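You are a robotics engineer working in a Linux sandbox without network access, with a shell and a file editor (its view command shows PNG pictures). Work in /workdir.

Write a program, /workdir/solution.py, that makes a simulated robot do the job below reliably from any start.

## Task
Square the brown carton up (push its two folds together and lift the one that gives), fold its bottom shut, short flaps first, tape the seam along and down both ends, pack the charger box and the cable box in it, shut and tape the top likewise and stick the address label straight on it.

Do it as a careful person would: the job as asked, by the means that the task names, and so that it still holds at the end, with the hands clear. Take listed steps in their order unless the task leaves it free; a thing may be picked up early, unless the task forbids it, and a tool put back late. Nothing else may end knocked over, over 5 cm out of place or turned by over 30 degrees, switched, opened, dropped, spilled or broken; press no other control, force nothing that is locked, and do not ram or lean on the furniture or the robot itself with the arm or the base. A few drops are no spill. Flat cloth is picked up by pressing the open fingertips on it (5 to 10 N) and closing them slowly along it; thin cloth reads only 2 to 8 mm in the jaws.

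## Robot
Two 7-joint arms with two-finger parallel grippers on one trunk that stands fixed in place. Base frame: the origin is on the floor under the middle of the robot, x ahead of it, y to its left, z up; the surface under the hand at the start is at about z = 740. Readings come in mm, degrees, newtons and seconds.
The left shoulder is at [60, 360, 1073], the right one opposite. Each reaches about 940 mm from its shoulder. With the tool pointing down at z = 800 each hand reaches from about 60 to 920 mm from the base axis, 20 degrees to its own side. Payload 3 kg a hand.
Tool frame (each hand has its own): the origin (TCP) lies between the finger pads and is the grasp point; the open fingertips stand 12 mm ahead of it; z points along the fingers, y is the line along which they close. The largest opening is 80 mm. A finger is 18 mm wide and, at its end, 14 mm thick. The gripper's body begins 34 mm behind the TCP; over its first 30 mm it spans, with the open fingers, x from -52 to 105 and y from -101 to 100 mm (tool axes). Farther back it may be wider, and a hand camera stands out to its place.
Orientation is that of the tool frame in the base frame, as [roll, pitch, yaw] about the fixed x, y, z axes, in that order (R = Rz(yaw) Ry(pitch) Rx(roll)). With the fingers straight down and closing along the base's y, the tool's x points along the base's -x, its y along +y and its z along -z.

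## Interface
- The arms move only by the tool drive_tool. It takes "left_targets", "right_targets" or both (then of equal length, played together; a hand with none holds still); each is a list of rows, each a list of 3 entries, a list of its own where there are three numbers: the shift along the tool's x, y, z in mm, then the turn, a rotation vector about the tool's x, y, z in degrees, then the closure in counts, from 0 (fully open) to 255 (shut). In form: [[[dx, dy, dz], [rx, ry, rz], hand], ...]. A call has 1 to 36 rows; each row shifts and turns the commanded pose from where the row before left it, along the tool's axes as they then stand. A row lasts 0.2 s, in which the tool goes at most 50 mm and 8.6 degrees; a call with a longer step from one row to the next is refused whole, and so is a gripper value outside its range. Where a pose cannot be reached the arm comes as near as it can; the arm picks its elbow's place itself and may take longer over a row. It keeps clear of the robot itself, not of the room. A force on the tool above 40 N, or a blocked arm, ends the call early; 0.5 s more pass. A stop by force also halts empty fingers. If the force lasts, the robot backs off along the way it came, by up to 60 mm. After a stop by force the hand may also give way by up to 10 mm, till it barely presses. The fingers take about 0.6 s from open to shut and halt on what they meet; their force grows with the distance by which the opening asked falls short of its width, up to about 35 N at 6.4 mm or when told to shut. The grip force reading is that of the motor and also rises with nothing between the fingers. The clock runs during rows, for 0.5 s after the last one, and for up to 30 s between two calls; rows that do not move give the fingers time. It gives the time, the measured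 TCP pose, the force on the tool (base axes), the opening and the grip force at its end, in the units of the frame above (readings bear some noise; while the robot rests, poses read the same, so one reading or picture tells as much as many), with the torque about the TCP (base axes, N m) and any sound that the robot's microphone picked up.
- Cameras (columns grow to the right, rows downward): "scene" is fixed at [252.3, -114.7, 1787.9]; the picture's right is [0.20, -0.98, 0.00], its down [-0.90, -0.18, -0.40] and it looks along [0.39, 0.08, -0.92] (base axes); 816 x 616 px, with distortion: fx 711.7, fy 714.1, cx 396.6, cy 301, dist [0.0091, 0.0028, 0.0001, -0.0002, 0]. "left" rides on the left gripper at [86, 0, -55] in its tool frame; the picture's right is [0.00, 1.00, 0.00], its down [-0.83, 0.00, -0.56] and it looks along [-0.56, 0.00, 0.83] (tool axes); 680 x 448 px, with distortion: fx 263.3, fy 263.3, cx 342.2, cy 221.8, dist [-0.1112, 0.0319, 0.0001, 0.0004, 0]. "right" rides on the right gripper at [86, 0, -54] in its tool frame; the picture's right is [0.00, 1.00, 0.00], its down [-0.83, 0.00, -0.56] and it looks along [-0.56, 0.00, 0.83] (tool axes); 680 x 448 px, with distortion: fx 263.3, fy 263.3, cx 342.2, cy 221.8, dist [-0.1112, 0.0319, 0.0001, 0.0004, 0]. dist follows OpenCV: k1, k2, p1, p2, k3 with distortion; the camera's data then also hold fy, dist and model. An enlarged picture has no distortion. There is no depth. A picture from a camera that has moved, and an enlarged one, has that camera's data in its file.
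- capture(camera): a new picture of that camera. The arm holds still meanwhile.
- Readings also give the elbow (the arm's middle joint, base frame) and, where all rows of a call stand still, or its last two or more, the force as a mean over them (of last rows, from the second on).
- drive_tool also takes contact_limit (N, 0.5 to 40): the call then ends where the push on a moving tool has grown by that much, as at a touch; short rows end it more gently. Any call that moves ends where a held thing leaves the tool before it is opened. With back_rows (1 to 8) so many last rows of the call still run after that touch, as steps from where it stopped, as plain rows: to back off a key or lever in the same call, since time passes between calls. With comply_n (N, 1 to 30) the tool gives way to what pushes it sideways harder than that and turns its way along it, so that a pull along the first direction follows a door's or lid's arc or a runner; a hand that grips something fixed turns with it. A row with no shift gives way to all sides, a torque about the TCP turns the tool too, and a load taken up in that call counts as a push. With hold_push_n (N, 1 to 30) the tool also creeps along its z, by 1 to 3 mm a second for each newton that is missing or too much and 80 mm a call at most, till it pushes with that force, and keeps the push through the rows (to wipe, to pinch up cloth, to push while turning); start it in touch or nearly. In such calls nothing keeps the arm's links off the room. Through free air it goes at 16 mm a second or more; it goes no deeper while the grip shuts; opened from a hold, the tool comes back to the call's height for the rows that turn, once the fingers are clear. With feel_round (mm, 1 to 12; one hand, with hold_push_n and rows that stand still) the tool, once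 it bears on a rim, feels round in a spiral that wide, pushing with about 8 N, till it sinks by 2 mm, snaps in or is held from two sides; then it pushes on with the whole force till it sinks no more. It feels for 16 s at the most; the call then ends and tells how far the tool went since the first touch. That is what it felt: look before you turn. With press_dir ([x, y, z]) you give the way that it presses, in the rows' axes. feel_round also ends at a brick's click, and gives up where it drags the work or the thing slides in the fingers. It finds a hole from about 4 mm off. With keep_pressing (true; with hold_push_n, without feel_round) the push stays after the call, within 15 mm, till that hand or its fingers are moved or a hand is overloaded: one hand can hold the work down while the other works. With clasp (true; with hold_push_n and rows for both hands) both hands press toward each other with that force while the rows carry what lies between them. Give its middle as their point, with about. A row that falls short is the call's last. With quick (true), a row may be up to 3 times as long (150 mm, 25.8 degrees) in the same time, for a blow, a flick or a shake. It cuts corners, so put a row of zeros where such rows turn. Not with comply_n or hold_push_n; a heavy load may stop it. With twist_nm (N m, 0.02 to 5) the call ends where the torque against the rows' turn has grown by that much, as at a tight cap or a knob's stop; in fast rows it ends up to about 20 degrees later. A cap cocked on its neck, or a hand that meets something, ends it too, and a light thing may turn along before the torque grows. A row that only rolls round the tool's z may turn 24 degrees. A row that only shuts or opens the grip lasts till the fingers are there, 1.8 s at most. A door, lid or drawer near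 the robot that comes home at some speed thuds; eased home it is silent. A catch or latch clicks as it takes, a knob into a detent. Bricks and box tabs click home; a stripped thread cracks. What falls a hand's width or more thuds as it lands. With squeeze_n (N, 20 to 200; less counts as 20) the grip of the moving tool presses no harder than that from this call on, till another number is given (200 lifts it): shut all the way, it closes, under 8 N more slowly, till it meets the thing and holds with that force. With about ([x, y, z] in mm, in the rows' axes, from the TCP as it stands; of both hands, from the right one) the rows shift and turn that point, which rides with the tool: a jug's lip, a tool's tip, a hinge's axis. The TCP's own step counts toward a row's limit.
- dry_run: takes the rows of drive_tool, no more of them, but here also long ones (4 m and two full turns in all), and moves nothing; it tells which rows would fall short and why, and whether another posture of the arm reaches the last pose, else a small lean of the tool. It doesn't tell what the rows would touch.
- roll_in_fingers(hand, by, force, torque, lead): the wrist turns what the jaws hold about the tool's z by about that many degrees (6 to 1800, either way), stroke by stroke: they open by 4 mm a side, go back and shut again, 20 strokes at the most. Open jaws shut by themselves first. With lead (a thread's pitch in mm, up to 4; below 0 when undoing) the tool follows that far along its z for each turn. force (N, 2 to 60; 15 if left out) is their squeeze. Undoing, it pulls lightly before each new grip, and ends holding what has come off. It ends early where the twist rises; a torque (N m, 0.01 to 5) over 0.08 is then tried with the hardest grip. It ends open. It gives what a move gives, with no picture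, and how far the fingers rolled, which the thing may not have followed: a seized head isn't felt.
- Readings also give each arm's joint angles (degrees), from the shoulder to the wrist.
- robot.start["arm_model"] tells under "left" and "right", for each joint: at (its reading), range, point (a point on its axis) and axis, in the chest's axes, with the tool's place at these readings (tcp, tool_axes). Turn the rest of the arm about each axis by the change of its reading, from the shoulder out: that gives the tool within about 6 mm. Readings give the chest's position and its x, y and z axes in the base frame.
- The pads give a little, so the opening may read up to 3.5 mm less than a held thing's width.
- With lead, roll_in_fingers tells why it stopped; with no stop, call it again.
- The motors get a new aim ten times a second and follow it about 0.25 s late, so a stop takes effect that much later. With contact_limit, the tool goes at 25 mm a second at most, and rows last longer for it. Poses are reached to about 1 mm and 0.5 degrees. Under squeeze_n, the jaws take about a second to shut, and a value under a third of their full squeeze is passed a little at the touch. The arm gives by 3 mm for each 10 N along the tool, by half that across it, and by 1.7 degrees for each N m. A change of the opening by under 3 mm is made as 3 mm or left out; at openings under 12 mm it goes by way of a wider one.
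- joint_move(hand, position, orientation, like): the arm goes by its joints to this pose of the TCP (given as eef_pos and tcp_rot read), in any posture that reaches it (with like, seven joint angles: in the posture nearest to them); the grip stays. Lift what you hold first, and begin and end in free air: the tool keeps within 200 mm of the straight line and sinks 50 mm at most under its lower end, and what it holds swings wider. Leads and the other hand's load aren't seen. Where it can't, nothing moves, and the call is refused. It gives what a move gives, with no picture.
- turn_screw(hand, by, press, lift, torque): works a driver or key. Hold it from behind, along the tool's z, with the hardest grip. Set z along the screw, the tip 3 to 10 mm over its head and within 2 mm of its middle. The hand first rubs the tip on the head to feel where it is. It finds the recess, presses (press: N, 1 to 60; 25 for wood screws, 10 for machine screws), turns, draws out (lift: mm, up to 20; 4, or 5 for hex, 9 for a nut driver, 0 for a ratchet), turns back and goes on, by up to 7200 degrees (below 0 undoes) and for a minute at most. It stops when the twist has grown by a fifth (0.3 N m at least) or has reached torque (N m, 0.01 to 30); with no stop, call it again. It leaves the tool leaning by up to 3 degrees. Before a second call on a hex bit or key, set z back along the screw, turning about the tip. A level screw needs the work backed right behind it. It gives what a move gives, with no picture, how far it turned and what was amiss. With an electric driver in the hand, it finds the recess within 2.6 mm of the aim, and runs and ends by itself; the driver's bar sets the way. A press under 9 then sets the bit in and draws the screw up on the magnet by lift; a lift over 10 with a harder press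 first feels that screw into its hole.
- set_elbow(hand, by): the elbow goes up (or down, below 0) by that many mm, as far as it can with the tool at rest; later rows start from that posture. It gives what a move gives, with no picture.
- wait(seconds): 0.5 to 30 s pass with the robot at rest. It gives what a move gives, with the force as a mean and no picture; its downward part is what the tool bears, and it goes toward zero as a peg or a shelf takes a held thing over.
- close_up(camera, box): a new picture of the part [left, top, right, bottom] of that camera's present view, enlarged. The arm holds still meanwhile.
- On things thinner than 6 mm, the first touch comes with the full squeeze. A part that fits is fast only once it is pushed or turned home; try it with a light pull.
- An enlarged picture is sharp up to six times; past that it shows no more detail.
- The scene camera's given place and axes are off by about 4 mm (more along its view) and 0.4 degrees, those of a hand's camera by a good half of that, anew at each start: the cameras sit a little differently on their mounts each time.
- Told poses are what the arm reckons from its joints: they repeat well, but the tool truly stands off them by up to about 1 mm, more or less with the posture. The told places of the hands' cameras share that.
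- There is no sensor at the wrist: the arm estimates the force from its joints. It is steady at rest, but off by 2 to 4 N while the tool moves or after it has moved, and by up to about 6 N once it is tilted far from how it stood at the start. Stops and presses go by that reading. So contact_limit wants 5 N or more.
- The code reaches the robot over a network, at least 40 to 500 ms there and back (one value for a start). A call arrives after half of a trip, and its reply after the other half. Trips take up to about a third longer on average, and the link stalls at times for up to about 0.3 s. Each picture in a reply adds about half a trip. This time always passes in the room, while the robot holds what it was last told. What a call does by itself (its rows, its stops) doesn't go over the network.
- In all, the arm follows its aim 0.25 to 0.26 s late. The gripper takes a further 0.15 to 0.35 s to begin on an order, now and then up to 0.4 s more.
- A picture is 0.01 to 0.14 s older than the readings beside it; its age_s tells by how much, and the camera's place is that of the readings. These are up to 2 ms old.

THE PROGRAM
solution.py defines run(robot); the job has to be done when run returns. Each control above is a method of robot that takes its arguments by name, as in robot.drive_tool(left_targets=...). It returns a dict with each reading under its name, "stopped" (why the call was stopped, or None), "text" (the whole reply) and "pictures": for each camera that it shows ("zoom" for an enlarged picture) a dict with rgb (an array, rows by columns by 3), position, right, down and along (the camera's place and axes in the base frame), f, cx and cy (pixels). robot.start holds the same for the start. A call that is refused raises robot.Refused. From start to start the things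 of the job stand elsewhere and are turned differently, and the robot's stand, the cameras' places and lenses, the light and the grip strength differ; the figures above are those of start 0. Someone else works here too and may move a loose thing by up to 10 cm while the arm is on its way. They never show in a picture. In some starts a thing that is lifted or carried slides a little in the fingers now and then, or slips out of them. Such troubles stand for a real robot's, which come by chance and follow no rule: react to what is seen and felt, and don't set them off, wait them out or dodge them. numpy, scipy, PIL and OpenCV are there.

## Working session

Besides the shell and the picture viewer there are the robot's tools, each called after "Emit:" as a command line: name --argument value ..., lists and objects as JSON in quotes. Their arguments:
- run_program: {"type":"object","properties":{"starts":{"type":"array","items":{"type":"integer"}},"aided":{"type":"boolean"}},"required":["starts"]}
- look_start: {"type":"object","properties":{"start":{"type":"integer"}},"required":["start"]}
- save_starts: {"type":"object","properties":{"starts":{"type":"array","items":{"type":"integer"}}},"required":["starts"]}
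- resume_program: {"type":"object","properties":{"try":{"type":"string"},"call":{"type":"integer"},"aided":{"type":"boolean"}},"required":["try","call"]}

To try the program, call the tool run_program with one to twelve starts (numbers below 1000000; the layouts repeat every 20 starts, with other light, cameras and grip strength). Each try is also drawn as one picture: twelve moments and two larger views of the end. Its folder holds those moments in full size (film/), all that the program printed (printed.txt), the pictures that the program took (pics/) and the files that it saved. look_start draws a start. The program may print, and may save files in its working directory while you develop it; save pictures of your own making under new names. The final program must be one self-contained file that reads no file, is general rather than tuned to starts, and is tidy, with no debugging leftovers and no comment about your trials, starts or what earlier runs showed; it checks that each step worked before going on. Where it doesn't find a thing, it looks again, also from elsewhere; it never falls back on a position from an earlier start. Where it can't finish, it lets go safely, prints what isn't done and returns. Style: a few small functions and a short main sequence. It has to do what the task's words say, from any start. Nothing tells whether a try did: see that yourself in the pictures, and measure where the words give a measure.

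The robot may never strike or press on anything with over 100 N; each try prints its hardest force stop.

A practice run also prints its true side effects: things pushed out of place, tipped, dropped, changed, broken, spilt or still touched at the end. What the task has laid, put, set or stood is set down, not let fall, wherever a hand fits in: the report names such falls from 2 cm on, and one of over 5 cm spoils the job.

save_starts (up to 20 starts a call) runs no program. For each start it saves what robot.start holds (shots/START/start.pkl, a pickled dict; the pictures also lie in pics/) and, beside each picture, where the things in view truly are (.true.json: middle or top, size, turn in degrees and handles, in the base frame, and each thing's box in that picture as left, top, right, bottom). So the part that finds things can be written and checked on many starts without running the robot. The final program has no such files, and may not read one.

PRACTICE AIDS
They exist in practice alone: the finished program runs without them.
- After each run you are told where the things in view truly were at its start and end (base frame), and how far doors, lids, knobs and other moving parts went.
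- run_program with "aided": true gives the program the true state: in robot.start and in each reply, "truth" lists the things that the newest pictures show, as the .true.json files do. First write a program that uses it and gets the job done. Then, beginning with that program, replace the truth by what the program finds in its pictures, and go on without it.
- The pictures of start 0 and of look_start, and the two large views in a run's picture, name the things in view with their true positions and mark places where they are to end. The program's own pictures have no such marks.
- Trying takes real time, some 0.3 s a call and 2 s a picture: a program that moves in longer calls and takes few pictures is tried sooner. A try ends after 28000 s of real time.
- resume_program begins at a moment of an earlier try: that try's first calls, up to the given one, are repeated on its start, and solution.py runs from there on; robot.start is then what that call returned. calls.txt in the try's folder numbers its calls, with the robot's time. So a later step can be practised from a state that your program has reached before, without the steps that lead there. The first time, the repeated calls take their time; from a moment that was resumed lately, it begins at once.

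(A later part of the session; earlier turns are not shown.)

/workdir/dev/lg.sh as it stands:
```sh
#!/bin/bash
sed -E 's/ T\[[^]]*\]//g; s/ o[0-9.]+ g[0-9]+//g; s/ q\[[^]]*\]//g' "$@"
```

View /workdir/pics/m.png

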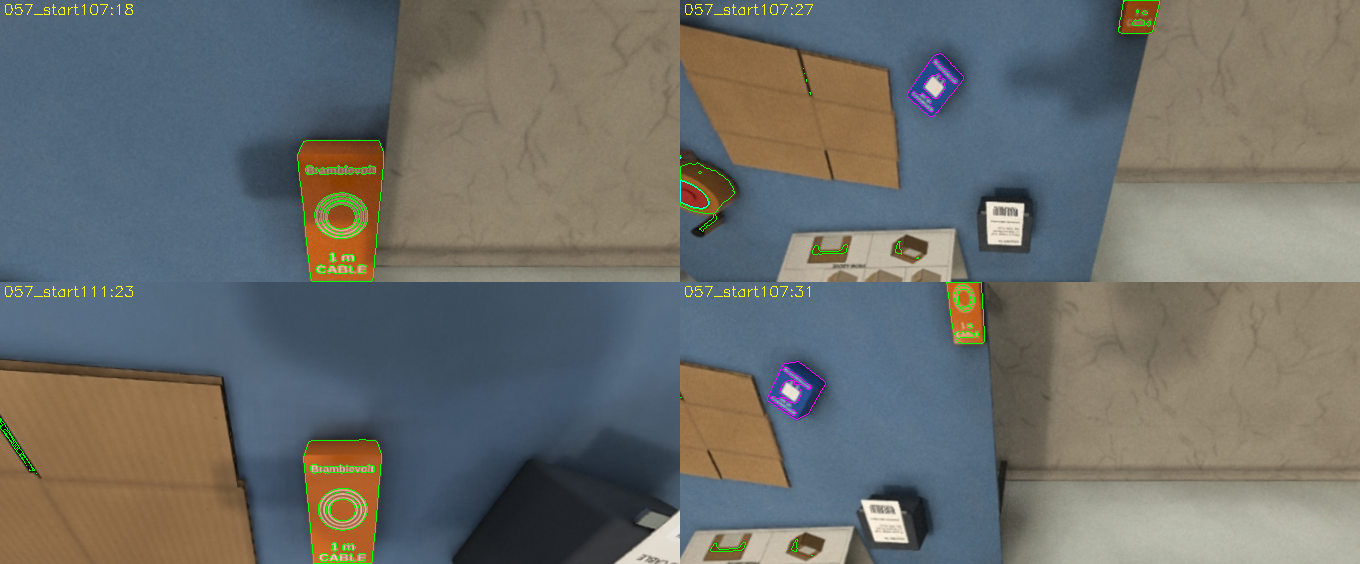

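```bash
cd /workdir/dev; sed -n '/== 9 /,$p' ../runs/057_start109/log.txt | grep -E "lay_tape|sag|^@|raise_gun|truth red" | head -14 | sed -E 's/ q\[[^]]*\]//g' | cut -c1-190; for s in 108 112 110; do grep -m2 "lay_tape" ../runs/057_start$s/log.txt | sed -E 's/ q\[[^]]*\]//g; s/L\[.* R/R/' | cut -c1-190; done; echo; sed -n '/== 9 /,$p' ../runs/057_start110/log.txt | ./lg.sh | grep -v -E "look:|back_off|withdraw|bear|drag" | grep -A32 -B4 -m1 "left the tool" | cut -c1-170
```

```text
@110 t257 l open 523,-33,-9,-44,142 iou 0.97
@119 t278 r gun 652,-475,14,0 iou 0.96
#126 t290 raise_gun:923 R[501,-426,769] F[-1,-1,-2] T[-0.0,-0.4,-0.2] o21.9 g26
   truth red tape gun [544.0, -409.0, 770.0] 0.0 {'tilt': 1}
#127 t294 raise_gun:925 R[546,-523,899] F[-1,-2,-3] T[-0.3,-0.0,0.1] o21.9 g26
   truth red tape gun [590.0, -505.0, 896.0] 16.0 {'tilt': 70}
  sag -> 5.62
#129 t301 lay_tape:1034 L[469,-26,927] F[-4,0,19] T[-0.2,-0.0,0.3] o0.0 g19 R[758,-90,1022] F[-3,-5,-2] T[-0.4,-0.3,-0.2] o21.9 g26
   truth red tape gun [756.0, -91.0, 974.0] 171.0 {'tilt': 90}
#130 t305 lay_tape:1035 L[469,-26,927] F[-5,0,19] T[-0.2,-0.0,0.4] o0.0 g19 R[740,-88,1056] F[2,-6,-4] T[-0.5,-1.1,-0.4] o24.9 g26
   truth red tape gun [736.0, -90.0, 1007.0] 172.0 {'tilt': 89}
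HITCH ['shut_and_tape:1066', 'lay_tape:1037'] the tape does not stick
   truth red tape gun [732.0, -113.0, 1017.0] 171.0 {'tilt': 90}
   truth red tape gun [594.0, -504.0, 905.0] 16.0 {'tilt': 70}
#128 t290 lay_tape:1034 R[762,-68,1022] F[0,0,-2] T[-0.2,-0.2,0.0] o22.0 g31
#129 t293 lay_tape:1035 R[745,-68,1056] F[5,-1,-4] T[-0.2,-0.9,0.1] o24.7 g31 heard: rip, rip
#135 t314 lay_tape:1034 R[759,-76,1021] F[-1,1,-2] T[-0.6,-0.0,0.4] o22.0 g24
#136 t318 lay_tape:1035 R[742,-74,1056] F[4,-1,-2] T[-0.7,-0.9,0.2] o25.2 g25 heard: rip, rip
#169 t397 lay_tape:1034 R[761,-70,1021] F[0,0,-6] T[-0.0,0.0,-0.3] o21.9 g30
#170 t400 lay_tape:1035 R[744,-69,1056] F[4,-1,-6] T[-0.2,-1.1,-0.6] o25.0 g30 heard: rip, rip

   truth red tape gun [373.0, -9.0, 996.0] -12.0 {'tilt': 89}
#188 t447 lay_tape:1050 L[566,-37,926] F[-1,1,23] R[570,-242,1122] F[-2,0,-4]
   truth red tape gun [591.0, -247.0, 1075.0] -21.0 {'tilt': 89}
#189 t449 lay_tape:1051 L[590,126,1079] F[1,0,0] R[571,-242,1122] F[-2,-1,-6]
#190 t451 lower_gun:930 R[564,-322,1062] F[0,1,-1] stopped in row 4 (right hand): the held thing left the tool; the commanded pose is now the measured one
   truth red tape gun [722.0, -336.0, 797.0] 163.0 {'tilt': 89}
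HITCH ['shut_and_tape:1068', 'lower_gun:930', 'move:178'] stopped in row 4 (right hand): the held thing left the tool; the commanded pose is now the measured one
   truth red tape gun [735.0, -342.0, 789.0] 161.0 {'tilt': 90}
@199 t468 r gun NONE
@201 t472 l shut 529,-34,-9 iou 0.96
#202 t476 slide_carton:999 L[429,330,1120] F[-1,0,0]
   truth brown carton [541.0, 38.0, 861.0] 171.0 {'tilt': 90}
   truth brown carton [502.0, 161.0, 860.0] 172.0 {'tilt': 89}
#210 t492 slide_carton:1001 R[430,-380,1120] F[-1,0,-1]
@212 t494 l shut 490,89,-8 iou 0.95
@214 t496 r gun NONE
@216 t499 r gun NONE
@218 t503 r gun NONE
@220 t506 r gun NONE
HITCH ['shut_and_tape:1057', 'recover_gun:982', 'bring:659'] the right hand cannot reach
@229 t526 r gun NONE
@231 t530 l shut 490,89,-8 iou 0.96
@233 t532 r gun NONE
@235 t535 r gun NONE
@237 t539 r gun NONE
@239 t543 r gun NONE
HITCH ['shut_and_tape:1057', 'recover_gun:982', 'bring:659'] the right hand cannot reach
@248 t562 r gun NONE
@250 t565 l shut 491,89,-8 iou 0.95
@252 t568 r gun NONE
@254 t571 r gun NONE
@256 t575 r gun NONE
@258 t578 r gun NONE
HITCH ['shut_and_tape:1057', 'recover_gun:982', 'bring:659'] the right hand cannot reach
@267 t597 r gun NONE
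@269 t601 l shut 490,89,-8 iou 0.96
@271 t604 r gun NONE
```

```bash
cd /workdir/dev; wc -l p/*.py; cat build.sh res.sh mk.py ed.py lg.sh
```

```text
  271 p/1_base.py
  268 p/2_see.py
   58 p/2_truth.py
  583 p/3_steps.py
   46 p/4_main.py
   68 p/5_dev.py
    0 p/6_peek.py
   68 p/7_all.py
   50 p/x1.py
   50 p/x1_keep.py
   20 p/x2.py
 1482 total
#!/bin/bash
# build.sh [main file] [dev file]
cd /workdir/dev/p
cat 5_dev.py 6_peek.py > 7_all.py
cat 1_base.py 2_see.py 3_steps.py ${1:-4_main.py} ${2-7_all.py} > /workdir/solution.py
python -m py_compile /workdir/solution.py && wc -l /workdir/solution.py
#!/bin/bash
# res.sh TRYNUMBER CALL [STOP]
/workdir/dev/build.sh
f=$(ls /workdir/runs/$1*/state_$(printf %03d $2).pkl)
echo "BASE, STOP, STATE = $2, ${3:-99}, '$(base64 -w0 $f)'" >> /workdir/solution.py
import pickle,base64,sys
i,seen,aim,gap,off,ex=pickle.load(open('/workdir/runs/055_start100/state_101.pkl','rb'))
for k in ('charger','cable'): seen[k]=seen[k][:3]+(0,)
seen['gun']=(545,-410,0,0); seen['gun rest']=(570,-416,28,0); seen['carton']=seen['carton'][:3]+(50,90)
print(f"BASE, STOP, STATE = 122, 10, '{base64.b64encode(pickle.dumps((9,seen,{},dict(left=0,right=0),off,dict(withdraw=1)))).decode()}'")
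B,T,S,M,V=['/workdir/dev/p/'+f for f in ('1_base.py','2_truth.py','3_steps.py','4_main.py','2_see.py')]
def sub(f,a,b,n=1):
    s=open(f).read(); assert a in s,(f,a); assert n==0 or s.count(a)==1,('many',a); open(f,'w').write(s.replace(a,b))
def func(f,name,new):
    import re
    s=open(f).read(); m=re.search(r'^def '+name+r'\(.*?(?=^\S|\Z)',s.replace('def '+name+'(','def '+name+'(',1),re.S|re.M) if 0 else None
    i=s.index('\ndef '+name+'(')+1; j=i+1
    while True:
        j=s.find('\n',j)+1
        if j==0 or j>=len(s): j=len(s); break
        if s[j] not in ' \n': break
    open(f,'w').write(s[:i]+(new.strip('\n')+'\n\n\n' if new.strip() else '')+s[j:])
#!/bin/bash
sed -E 's/ T\[[^]]*\]//g; s/ o[0-9.]+ g[0-9]+//g; s/ q\[[^]]*\]//g' "$@"
```

```bash
cd /workdir/dev; cat p/1_base.py
```

```text
"""Squares up, tapes, packs, shuts and labels the brown carton.

Lengths are in mm, angles in degrees, forces in N, all in the base frame.
A pose is a pair (position of the TCP, rotation matrix of the tool).
"""
import itertools
from contextlib import suppress

import cv2
import numpy as np
from scipy.optimize import minimize
from scipy.spatial.transform import Rotation

X, Y, Z = np.eye(3)
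HANDS = {'left': 1, 'right': -1}
TABLE = 740.0
DOWN = np.diag([-1.0, 1.0, -1.0])
HOME = {'left': np.array([430.0, 330.0, 1120.0]), 'right': np.array([430.0, -380.0, 1120.0])}
EASY_POSTURE = [0, -30, 0, 145, 0, 65, 0]

# The carton: half its inner length and width, its card, its flaps, and how far the
# hinges of the long and the short flaps lie from the middle of the walls.
HALF_LENGTH, HALF_WIDTH, CARD, FLAP = 100.0, 70.0, 3.0, 71.0
LONG_HINGE, SHORT_HINGE = 50.5, 47.0
BOTTOM_UP, TOP_UP = LONG_HINGE + FLAP - 0.7, LONG_HINGE + CARD  # height of the walls' middle
BOXES = {'charger': (85.0, 52.0, 36.0), 'cable': (100.0, 48.0, 26.0)}
GUN_GRIP, GUN_NOSE = (-44.0, -16.0, 27.0), (147.0, -61.0, 0.0)  # in the frame of the lying gun
CAMERA = np.array([86.0, 0.0, -55.0])  # in the tool frame
ROLLER, ROLLER_RADIUS = np.array([-186.0, -35.5, 0.0]), 11.0  # in the tool frame
LABEL_LENGTH, LABEL_WIDTH, LABEL_TAB, FEEDER_HEIGHT = 114.0, 76.0, 37.0, 75.0


class Hitch(Exception):
    """A step did not go as it should."""


# ---------------------------------------------------------------- geometry

def sin(angle):
    return np.sin(np.radians(angle))


def cos(angle):
    return np.cos(np.radians(angle))


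def wrap(angle, period=360):
    return (angle + period / 2) % period - period / 2


def heading(angle):
    return np.array([cos(angle), sin(angle), 0.0])


def spin(axis, angle):
    return Rotation.from_rotvec(np.asarray(axis) * angle, degrees=True).as_matrix()


def turn_between(start, end):
    return Rotation.from_matrix(start.T @ end).as_rotvec(degrees=True)


def tool_pose(point, fingers, camera, at=(0, 0, 0)):
    """The pose with the tool's z and x along the given ways and its point `at` on `point`."""
    side = np.cross(fingers, camera)
    side /= np.linalg.norm(side)
    axes = np.column_stack([np.cross(side, fingers), side, fingers])
    return point - axes @ at, axes


def shifted(pose, by):
    return pose[0] + by, pose[1]


def reach(hand, point):
    """How far a point lies from a shoulder, seen from above."""
    return np.hypot(point[0] - 60, point[1] - 360 * HANDS[hand])


def lean_and_roll(hand, axes):
    """Splits a tool's turn from DOWN into a lean and a roll (camera inward is positive)."""
    across = np.cross(-Z, axes[:, 2])
    size = np.linalg.norm(across)
    lean = across / max(size, 1e-9) * np.degrees(np.arctan2(size, -axes[2, 2]))
    camera = spin(lean, -1) @ axes[:, 0]
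    return lean, np.degrees(np.arctan2(-HANDS[hand] * camera[1], -camera[0]))


class Place:
    """Where a thing stands on the table: u is its long way, v points to the left of that.

    `shape` holds angles: a tube's corner, an open carton's long and short flaps, or how far
    a small thing has tipped over about its long way.
    """

    def __init__(self, x, y, yaw, *shape):
        self.x, self.y, self.yaw, self.shape = x, y, yaw, shape
        self.u, self.v = heading(yaw), heading(yaw + 90)

    def at(self, along=0.0, across=0.0, up=0.0):
        return np.array([self.x, self.y, TABLE + up]) + along * self.u + across * self.v

    def distance(self, other):
        return np.hypot(self.x - other.x, self.y - other.y)

    def is_at(self, other, mm, degrees):
        return self.distance(other) < mm and abs(wrap(self.yaw - other.yaw)) < degrees

    def tipped(self):
        return self.shape[0] > 0

    def shaped(self, *shape):
        return Place(self.x, self.y, self.yaw, *shape)

    def turned(self, by):
        return Place(self.x, self.y, self.yaw + by, *self.shape)

    def facing(self, yaw):
        """The same place of a thing with like ends, with u the way that is nearer to yaw."""
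        return self.turned(yaw - self.yaw + wrap(self.yaw - yaw, 180))


# Where the work is done: in easy reach of both arms, in front of the things at the back.
FLAT_STATION = Place(468, -110, -103)
FLAP_STATION = Place(505, -40, 80)
TAPE_STATION = Place(522, -30, -8)
LABEL_STATION = Place(490, -130, 0)
SIDING = Place(490, 90, -8)
GUN_STATION = Place(545, -410, 0, 0)
PARKING = (Place(420, 262, 180), Place(545, 262, 180))
HOLD = -55.0  # where along the seam the left hand holds the flaps down
ASIDE = 22.0  # how far to the side of the seam the label's middle goes


# ---------------------------------------------------------------- arms

class Arms:
    """Drives both hands along poses and keeps the last readings."""

    def __init__(self, robot):
        self.robot, self.reply, self.heard = robot, robot.start, ''
        self.aim = {hand: self.pose(hand) for hand in HANDS}
        self.gap = {hand: 80.0 for hand in HANDS}
        self.camera_offset = {hand: np.zeros(3) for hand in HANDS}
        self.put_back = {}  # for each hand: how to set down what it took last

    def pose(self, hand):
        axes = Rotation.from_euler('xyz', self.reply[hand + '_tcp_rot'], degrees=True)
        return np.array(self.reply[hand + '_eef_pos']), axes.as_matrix()

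    def opening(self, hand):
        return self.reply[hand + '_opening']

    def lift(self, hand):
        """The upward force on a hand."""
        return self.reply[hand + '_force'][2]

    def holds(self, hand):
        return self.gap[hand] == 0 and self.opening(hand) > 12

    def move(self, left=None, right=None, step=45.0, turn=8.0, rest=0, gap=None, **options):
        """Goes through a pose or a list of poses for each hand named, the hands in step."""
        paths = {hand: [self.aim[hand]] + (path if isinstance(path, list) else [path])
                 for hand, path in zip(HANDS, (left, right)) if path}
        rows = {hand: [] for hand in paths}
        for leg in range(1, max(map(len, paths.values()))):
            ends = {hand: (path + path[-1:] * leg)[leg - 1:leg + 1] for hand, path in paths.items()}
            count = int(np.ceil(max(max(np.linalg.norm(b[0] - a[0]) / step,
                                        np.linalg.norm(turn_between(a[1], b[1])) / turn, 0.5)
                                    for a, b in ends.values())))
            for hand, (a, b) in ends.items():
                rows[hand] += [(a[0] + (b[0] - a[0]) * part, a[1] @ spin(turn_between(a[1], b[1]), part))
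                               for part in np.arange(1, count + 1) / count]
        for hand in rows:
            rows[hand] += rows[hand][-1:] * rest
            self.gap[hand] = self.gap[hand] if gap is None else gap
        for first in range(0, len(rows[hand]), 36):
            self.drive({hand: poses[first:first + 36] for hand, poses in rows.items()}, dict(options))

    def drive(self, rows, order):
        """One call of drive_tool."""
        for hand, poses in rows.items():
            closure = int(round(255 * (1 - self.gap[hand] / 80)))
            order[hand + '_targets'] = [
                [(a[1].T @ (b[0] - a[0])).tolist(), turn_between(a[1], b[1]).tolist(), closure]
                for a, b in zip([self.aim[hand]] + poses, poses)]
        self.reply = self.robot.drive_tool(**order)
        self.aim.update({hand: poses[-1] for hand, poses in rows.items()})
        lines = self.reply['text'].split('\n')
        self.heard += ' '.join(line for line in lines if line.startswith('heard'))
        if self.reply['stopped']:
            self.aim = {hand: self.pose(hand) for hand in HANDS}
            raise Hitch(self.reply['stopped'])
        for hand in rows:
            if any(line.startswith(hand) and 'short by' in line for line in lines):
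                wanted, self.aim[hand] = self.aim[hand], self.pose(hand)
                if (np.linalg.norm(wanted[0] - self.aim[hand][0]) > 12
                        or np.linalg.norm(turn_between(wanted[1], self.aim[hand][1])) > 10):
                    raise Hitch(f'the {hand} hand cannot reach')

    def fly(self, gap=None, step=45.0, **goals):
        """Goes through free air, each wrist rolling the way round that its joint allows."""
        ends, count = {}, 1
        for hand, (point, axes) in goals.items():
            lean, roll = lean_and_roll(hand, self.aim[hand][1])
            joint = self.reply[hand + '_joint angles'][6]
            start = np.r_[self.aim[hand][0], lean, joint + wrap(roll - joint)]
            lean, roll = lean_and_roll(hand, axes)
            way = np.r_[point, lean, wrap(roll + 55) - 55] - start
            ends[hand] = start, way
            count = max(count, np.linalg.norm(way[:3]) / step, np.linalg.norm(way[3:]) / 7.9)
        parts = np.linspace(0, 1, int(np.ceil(count)) + 1)[1:, None]
        self.move(gap=gap, **{
            hand: [(s[:3], spin(s[3:6], 1) @ spin(Z, HANDS[hand] * s[6]) @ DOWN) for s in start + parts * way]
            for hand, (start, way) in ends.items()})

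    def both(self, pairs, **how):
        """Moves through a list of (left pose, right pose)."""
        self.move(left=[pair[0] for pair in pairs], right=[pair[1] for pair in pairs], **how)

    def jaws(self, hand, gap, **options):
        self.move(gap=gap, rest=4, **{hand: self.aim[hand]}, **options)

    def lower(self, hand, pose, slowly=45.0):
        """Comes down on a pose, the last part by feel. Tells how far above it the hand met something."""
        self.move(step=30, rest=1, **{hand: shifted(pose, slowly * Z)})
        try:
            self.move(contact_limit=10, step=5, **{hand: pose})
        except Hitch as stop:
            if 'as was asked' not in str(stop):
                raise
            self.aim[hand] = shifted(pose, (self.aim[hand][0][2] - pose[0][2]) * Z)
        return self.aim[hand][0][2] - pose[0][2]

    def home(self, *hands):
        """Draws the hands back, and resets an arm that is off its aim or whose joints have crept."""
        self.fly(**{hand: (HOME[hand], DOWN) for hand in hands or HANDS})
        for hand in hands or HANDS:
            if (np.abs(np.subtract(self.reply[hand + '_joint angles'], EASY_POSTURE)).max() > 50
                    or np.linalg.norm(self.pose(hand)[0] - HOME[hand]) > 2.5):
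                self.reply = self.robot.joint_move(hand=hand, position=HOME[hand].tolist(),
                                                   orientation=[180, 0, 180], like=EASY_POSTURE)
                self.aim[hand] = HOME[hand], DOWN

    def withdraw(self):
        """Backs the hands off whatever they touch, sets down what they hold and draws them back."""
        self.reply = self.robot.wait(seconds=1)
        for hand in ('right', 'left'):
            for action in (self.back_off, self.set_down, self.let_go, self.home):
                with suppress(Hitch, self.robot.Refused):
                    action(hand)

    def back_off(self, hand):
        point, axes = self.aim[hand]
        if self.opening(hand) < 12:
            self.jaws(hand, 20)
        point = point + 10 * Z - (25 * axes[:, 2] if axes[2, 2] > -0.45 else 0)
        self.move(step=20, **{hand: [(point, axes), (np.maximum(point, [0, -np.inf, TABLE + 280]), axes)]})

    def set_down(self, hand):
        if self.holds(hand):
            self.put_back[hand]()

    def let_go(self, hand):
        """What could not be put back is lowered where it is, till it touches something."""
        if self.holds(hand):
            point, axes = self.aim[hand]
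            while point[2] > TABLE + 25 and self.lower(hand, (point := point - 20 * Z, axes), 20) < 1:
                pass
            self.jaws(hand, 80)
            self.back_off(hand)
```

```bash
cd /workdir/dev; cat p/2_see.py
```

```text
# ---------------------------------------------------------------- seeing

FINGER_ROW = 282  # below this row a hand's camera sees its own fingers
# For each kind of thing: its colour, the height to aim at, the distance and slant to look from.
KINDS = {'flat': ('card', 8, 470, 19), 'tube': ('card', 90, 470, 36), 'open': ('card', 50, 440, 19),
         'shut': ('card', 40, 400, 19), 'gun': ('red', 40, 370, 19), 'label': ('white', 75, 240, 19),
         'charger': ('blue', 25, 280, 19), 'cable': ('orange', 20, 280, 19)}
SHAPES = {'tube': [(90,), (50,), (10,)], 'gun': [(0,), (180,)], 'charger': [(0,), (90,)], 'cable': [(0,), (90,)]}


def block(along, across, up):
    return np.array(list(itertools.product(along, across, up)), float)


def box_size(name, box):
    length, width, height = BOXES[name]
    return (length, height, width) if box.tipped() else (length, width, height)


def outline(kind, place, middle):
    """The convex parts of a thing, each as its corners (along, across, up)."""
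    length, width, span, shape = HALF_LENGTH + CARD, HALF_WIDTH + CARD, LONG_HINGE + FLAP, place.shape
    if kind == 'flat':
        return [block((-170, 170), (-span + 1, span - 1), (0, 8))]
    if kind == 'tube':
        base = block((-length, length), (-span + 1, span - 1), [0])
        return [np.r_[base, base + [2 * HALF_WIDTH * cos(shape[0]), 0, 2 * width * sin(shape[0])]]]
    if kind == 'shut':
        return [block((-length, length), (-width, width), (0, middle + TOP_UP))]
    if kind == 'open':
        parts = [block((-length, length), (-width, width), (0, middle + SHORT_HINGE))]
        for angle, out, half, side, up in ((shape[0], Y, HALF_WIDTH, X * (HALF_LENGTH - CARD), LONG_HINGE),
                                           (shape[1], X, HALF_LENGTH, Y * (HALF_WIDTH - CARD), SHORT_HINGE)):
            parts += [np.array([on_flap(way * half + (middle + up) * Z + end * side, way, angle, radius, off)
                                for end, radius, off in block((-1, 1), (0, FLAP), (0, CARD))])
                      for way in (out, -out)]
        return parts
    if kind == 'gun':
        ring = np.array([heading(angle) for angle in range(0, 360, 12)])
        handle = ring[:, [2, 0, 1]] * [0, 11.3, 18] + [0, -16, 29]
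        hub = 35.5 * ring + [36, 8.5, 53]
        if place.tipped():  # mirrored, and half hidden by the side plate
            return [part * [1, -1, 1] for part in (np.r_[handle - [149, 0, 5], handle - 39 * X], hub[hub[:, 1] > 22])]
        return [np.r_[handle - 152 * X, handle - 26 * X], hub]
    if kind == 'label':
        return [block((-LABEL_LENGTH / 2, LABEL_LENGTH / 2), (-LABEL_WIDTH / 2, LABEL_WIDTH / 2),
                      [middle + FEEDER_HEIGHT])]
    length, width, height = box_size(kind, place)
    return [block((-length / 2, length / 2), (-width / 2, width / 2), (middle, middle + height))]


class View:
    """A picture from a hand's camera, freed of distortion, with its colours told from the table's."""

    def __init__(self, picture, offset=0.0):
        self.lens = np.array([[picture['f'], 0, picture['cx']], [0, picture['fy'], picture['cy']], [0, 0, 1]])
        self.eye = picture['position'] + offset
        self.axes = np.column_stack([picture['right'], picture['down'], picture['along']])
        rgb = cv2.undistort(picture['rgb'], self.lens, picture['dist'])[:FINGER_ROW]
        r, g, b = cv2.split(np.log(cv2.GaussianBlur(rgb.astype(np.float32), (0, 0), 0.7) + 4))
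        table = b - r >= min(0.2, np.percentile(b - r, 90))
        red, blue, light = (tone - np.median(tone[table]) for tone in (r - g, b - g, g))
        self.light, self.red = light, red
        self.masks = {'card': (blue < -0.42) & (red < 0.76),
                      'red': (red > 0.62) & (red + 0.8 * blue > 0.42),
                      'orange': (red > 0.6) & (red + 0.8 * blue < 0.42),
                      'blue': blue - red > 0.3,
                      'white': (light > 0.3) & (blue < -0.08) & (blue > -0.4)}

    def pixels(self, points):
        seen = (points - self.eye) @ self.axes @ self.lens.T
        return seen[..., :2] / np.maximum(seen[..., 2:], 1)

    def point(self, pixel, up):
        ray = self.axes @ np.linalg.solve(self.lens, [*pixel, 1])
        return self.eye + ray * (TABLE + up - self.eye[2]) / ray[2]

    def draw(self, place, parts):
        canvas = np.zeros(self.light.shape, np.uint8)
        for part in parts:
            corners = self.pixels(place.at() + part @ np.array([place.u, place.v, Z]))
            hull = cv2.convexHull(np.round(16 * corners).astype(np.int32))
            cv2.fillConvexPoly(canvas, hull, 255, cv2.LINE_AA, 4)
        return canvas

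    def sample(self, image, points):
        spots = self.pixels(points).astype(np.float32)
        return cv2.remap(image, spots, None, cv2.INTER_LINEAR, borderMode=cv2.BORDER_REPLICATE)

    def blobs(self, colour):
        """The largest patches of a colour, their holes filled."""
        mask = self.masks[colour].astype(np.uint8)
        solid = cv2.morphologyEx(mask, cv2.MORPH_OPEN, np.ones((3, 3)))
        if colour in ('blue', 'orange'):
            solid = mask & cv2.dilate(solid, np.ones((11, 11)))
        if colour == 'card':
            solid = cv2.dilate(solid, cv2.getStructuringElement(cv2.MORPH_CROSS, (3, 3)))
        mask = cv2.morphologyEx(solid, cv2.MORPH_CLOSE, np.ones((5, 5)))
        contours = cv2.findContours(mask, cv2.RETR_EXTERNAL, cv2.CHAIN_APPROX_SIMPLE)[0]
        contours = sorted((c for c in contours if cv2.contourArea(c) > 150), key=cv2.contourArea, reverse=True)[:6]
        if colour in ('white', 'orange'):  # a piece of floor or tape may look right where the picture cuts it
            contours = [c for c in contours if c.min() > 0 and (c < np.subtract(mask.shape[::-1], 1)).all()]
        if colour in ('blue', 'orange', 'white'):
            contours = [cv2.convexHull(contour) for contour in contours]
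        groups = [contours[:2]] if colour == 'red' and contours else [[contour] for contour in contours]
        return [cv2.drawContours(np.zeros_like(mask), group, -1, 255, cv2.FILLED) for group in groups]

    def match(self, kind, place, middle=0.0):
        """How well, from 0 to 1, the thing's outline at this place covers a patch of its colour."""
        drawn = self.draw(place, outline(kind, place, middle)) > 127
        return max(((drawn & (blob > 0)).sum() / (drawn | (blob > 0)).sum() for blob in self.blobs(KINDS[kind][0])),
                   default=0)

    def has_inside(self, name, box, carton, floor):
        """Whether a good part of a box shows within the walls of the open carton."""
        length, width, height = box_size(name, box)
        inside, lid = (self.draw(carton, [block((-a, a), (-b, b), [floor + height])]) > 127
                       for a, b in ((HALF_LENGTH, HALF_WIDTH), (width / 2, length / 2)))
        return any((inside & (blob > 0)).sum() > 0.6 * lid.sum() for blob in self.blobs(KINDS[name][0]))

    def find(self, kind, guess=Place(0, 0, 0), middle=0.0):
        """The place where the thing's outline best covers a patch of its colour, or None."""
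        colour, up = KINDS[kind][:2]
        period = 360 if kind == 'gun' else 180

        def drawn(numbers):
            return self.draw(Place(*numbers), outline(kind, Place(*numbers), middle))

        def misfit(numbers, blob):
            difference = cv2.blur(cv2.subtract(drawn(numbers), blob, dtype=cv2.CV_32F), (7, 7))
            return cv2.norm(difference, cv2.NORM_L2SQR) / cv2.norm(blob, cv2.NORM_L2SQR)

        def centre(image):
            sums = cv2.moments(image)
            return self.point(np.array([sums['m10'], sums['m01']]) / max(sums['m00'], 1), up + middle)[:2]

        def centred(spot, *angles):
            numbers = np.r_[spot, angles]
            for _ in range(3):
                numbers[:2] += np.clip(spot - centre(drawn(numbers)), -80, 80)
            return numbers

        def refined(numbers, blob, sizes):
            free, fixed = np.split(numbers, [5 if colour == 'card' else 3])
            for size in sizes:
                free = minimize(lambda trial: misfit(np.r_[trial, fixed], blob), free, method='Nelder-Mead', options={
                    'initial_simplex': free + size * np.eye(len(free) + 1, len(free)),
                    'xatol': size / 20, 'fatol': 1, 'maxfev': 200}).x
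            return misfit(np.r_[free, fixed], blob), (*free, *fixed)

        fits = []
        for blob, shape in itertools.product(self.blobs(colour), SHAPES.get(kind, [guess.shape])):
            starts = [centred(centre(blob), guess.yaw + wrap(turn, period), *shape) for turn in range(0, period, 12)]
            costs = [misfit(start, blob) for start in starts]
            fits += [(*refined(starts[i], blob, (20, 6)), blob) for i in {0, np.argmin(costs)} if costs[i] < 1]
        least, numbers, blob = min(fits, key=lambda fit: fit[0], default=(1, (), None))
        if least > 0.3:
            return None
        if colour == 'card':  # the tape roll may adjoin the patch
            blob = blob & cv2.dilate(drawn(numbers), np.ones((19, 19)))
        least, numbers = refined(numbers, blob, (4, 2))
        if least > 0.1:
            return None
        return self.by_slits(Place(*numbers)) if kind == 'flat' else Place(*numbers)

    def by_slits(self, flat):
        """Turns the flat carton's u to the fold that gives: the dark slits between the flaps lie off the other way."""
        def light(slit):
            points = block(np.arange(-8, 9) + slit, np.r_[-112:-58:3, 60:114:3], [8]) @ [flat.u, flat.v, Z]
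            return self.sample(self.light, (flat.at() + points).reshape(17, -1, 3)).mean(axis=1)

        return Place(flat.x, flat.y, flat.yaw + (0 if np.ptp(light(-30)) > np.ptp(light(30)) else 180))


def view_pose(hand, point, distance, slant=19, side=0):
    """A pose from which the hand's camera sees the point: from the robot, or turned to its own side."""
    lean = max(slant - 19, np.interp(reach(hand, point), [620, 820], [0, 18]))
    ahead = heading(-HANDS[hand] * side)
    eye = point + distance * (Z * cos(lean + 19) - ahead * sin(lean + 19))
    return tool_pose(eye, ahead * sin(lean) - Z * cos(lean), -ahead, CAMERA)


def snap(arms, hand):
    picture = arms.robot.capture(camera=hand)['pictures'][hand]
    return View(picture, arms.pose(hand)[1] @ arms.camera_offset[hand])


def look(arms, hand, kind, guess, middle=0.0, farther=0.0, side=0):
    _, up, distance, slant = KINDS[kind]
    arms.fly(**{hand: view_pose(hand, guess.at(up=up + middle), distance + farther, slant, side)})
    return snap(arms, hand).find(kind, guess, middle)


def locate(arms, hand, kind, guess, middle=0.0):
    """Finds a thing from close above; if it is not where it was, looks from farther off and from elsewhere."""
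    farther = max(540 - KINDS[kind][2], 100)
    wider = [(guess, farther, 0), (guess, farther, 70)]
    wider += [(Place(620, y * HANDS[hand], guess.yaw, *guess.shape), farther, 0) for y in (350, 0)]
    for _ in range(4):
        found = look(arms, hand, kind, guess, middle)
        close = found and found.distance(guess) < 45
        while wider and not found:
            spot, farther, side = wider.pop(0)
            found = look(arms, hand, kind, spot, middle, farther, side)
        if not found:
            break
        guess = found
        if close:
            return guess
    raise Hitch(f'nothing of the kind "{kind}" is to be seen')


def confirm(arms, hand, kind, place, middle=0.0):
    """Makes sure, with the hand already over it, that a thing has not been moved meanwhile."""
    if snap(arms, hand).match(kind, place, middle) < 0.6:
        raise Hitch(f'the "{kind}" thing is no longer where it was')


def survey(arms, seen):
    """Finds all five things roughly, with both hands' cameras."""
    found = {}
    for x, left, right in ((640, 110, -400), (740, 220, -300), (520, 30, -480)):
        arms.fly(left=view_pose('left', np.array([x, left, TABLE]), 540),
                 right=view_pose('right', np.array([x, right, TABLE]), 540))
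        views = {hand: snap(arms, hand) for hand in HANDS}
        for kind in ('flat', 'gun', 'label', 'charger', 'cable'):
            for hand in ('right', 'left') if kind in ('flat', 'gun') else HANDS:
                found[kind] = found.get(kind) or views[hand].find(kind)
        if all(found.values()):
            seen.update(found, carton=found['flat'], label=found['label'].facing(0))
            return arms.home('right')
    raise Hitch('not found: ' + ', '.join(kind for kind in found if not found[kind]))


def calibrate(arms, hand, flat):
    """Learns how the camera sits on its mount: its error turns with the hand, the carton stays."""
    places, turns = [], []
    for side in (100, 0):
        places.append(look(arms, hand, 'flat', flat, side=side))
        turns.append(arms.pose(hand)[1][:2, :2])
    if all(places):
        offset = np.linalg.solve(turns[0] - turns[1], (places[1].at() - places[0].at())[:2])
        if np.linalg.norm(offset) < 10:
            arms.camera_offset[hand][:2] += offset


def handle_angle(arms):
    """How far the held gun's handle has swung up toward the camera, judged by how wide it looks."""
    picture = arms.robot.capture(camera='right')['pictures']['right']
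    band = picture['rgb'][70:90].astype(float)
    width = max((band[..., 0] > 1.5 * band[..., 1:].max(axis=2)).sum(axis=1).mean(), 1)
    return np.degrees(np.arctan(0.64 - 0.29 * picture['f'] / width))


def tape_gaps(arms, carton, middle):
    """Looks from both ends, and counts the spots on the seam and the end walls that show no tape."""
    top, end, gaps = middle + TOP_UP, HALF_LENGTH + CARD, 0
    for way in (-1, 1):
        eye = carton.at(way * (end + 115), 0, top + 170)
        arms.fly(left=tool_pose(eye, -Z, way * X, CAMERA))
        view = snap(arms, 'left')
        spots = [(along, top) for along in range(5, 96, 15)] + [(end, top - down) for down in (16, 24, 32)]
        left, strip, right = view.sample(view.red, np.array(
            [[carton.at(way * along, across, up) for along, up in spots] for across in (48, 0, -48)]))
        gaps += np.sum(strip - (left + right) / 2 < 0.09)
    return gaps
```

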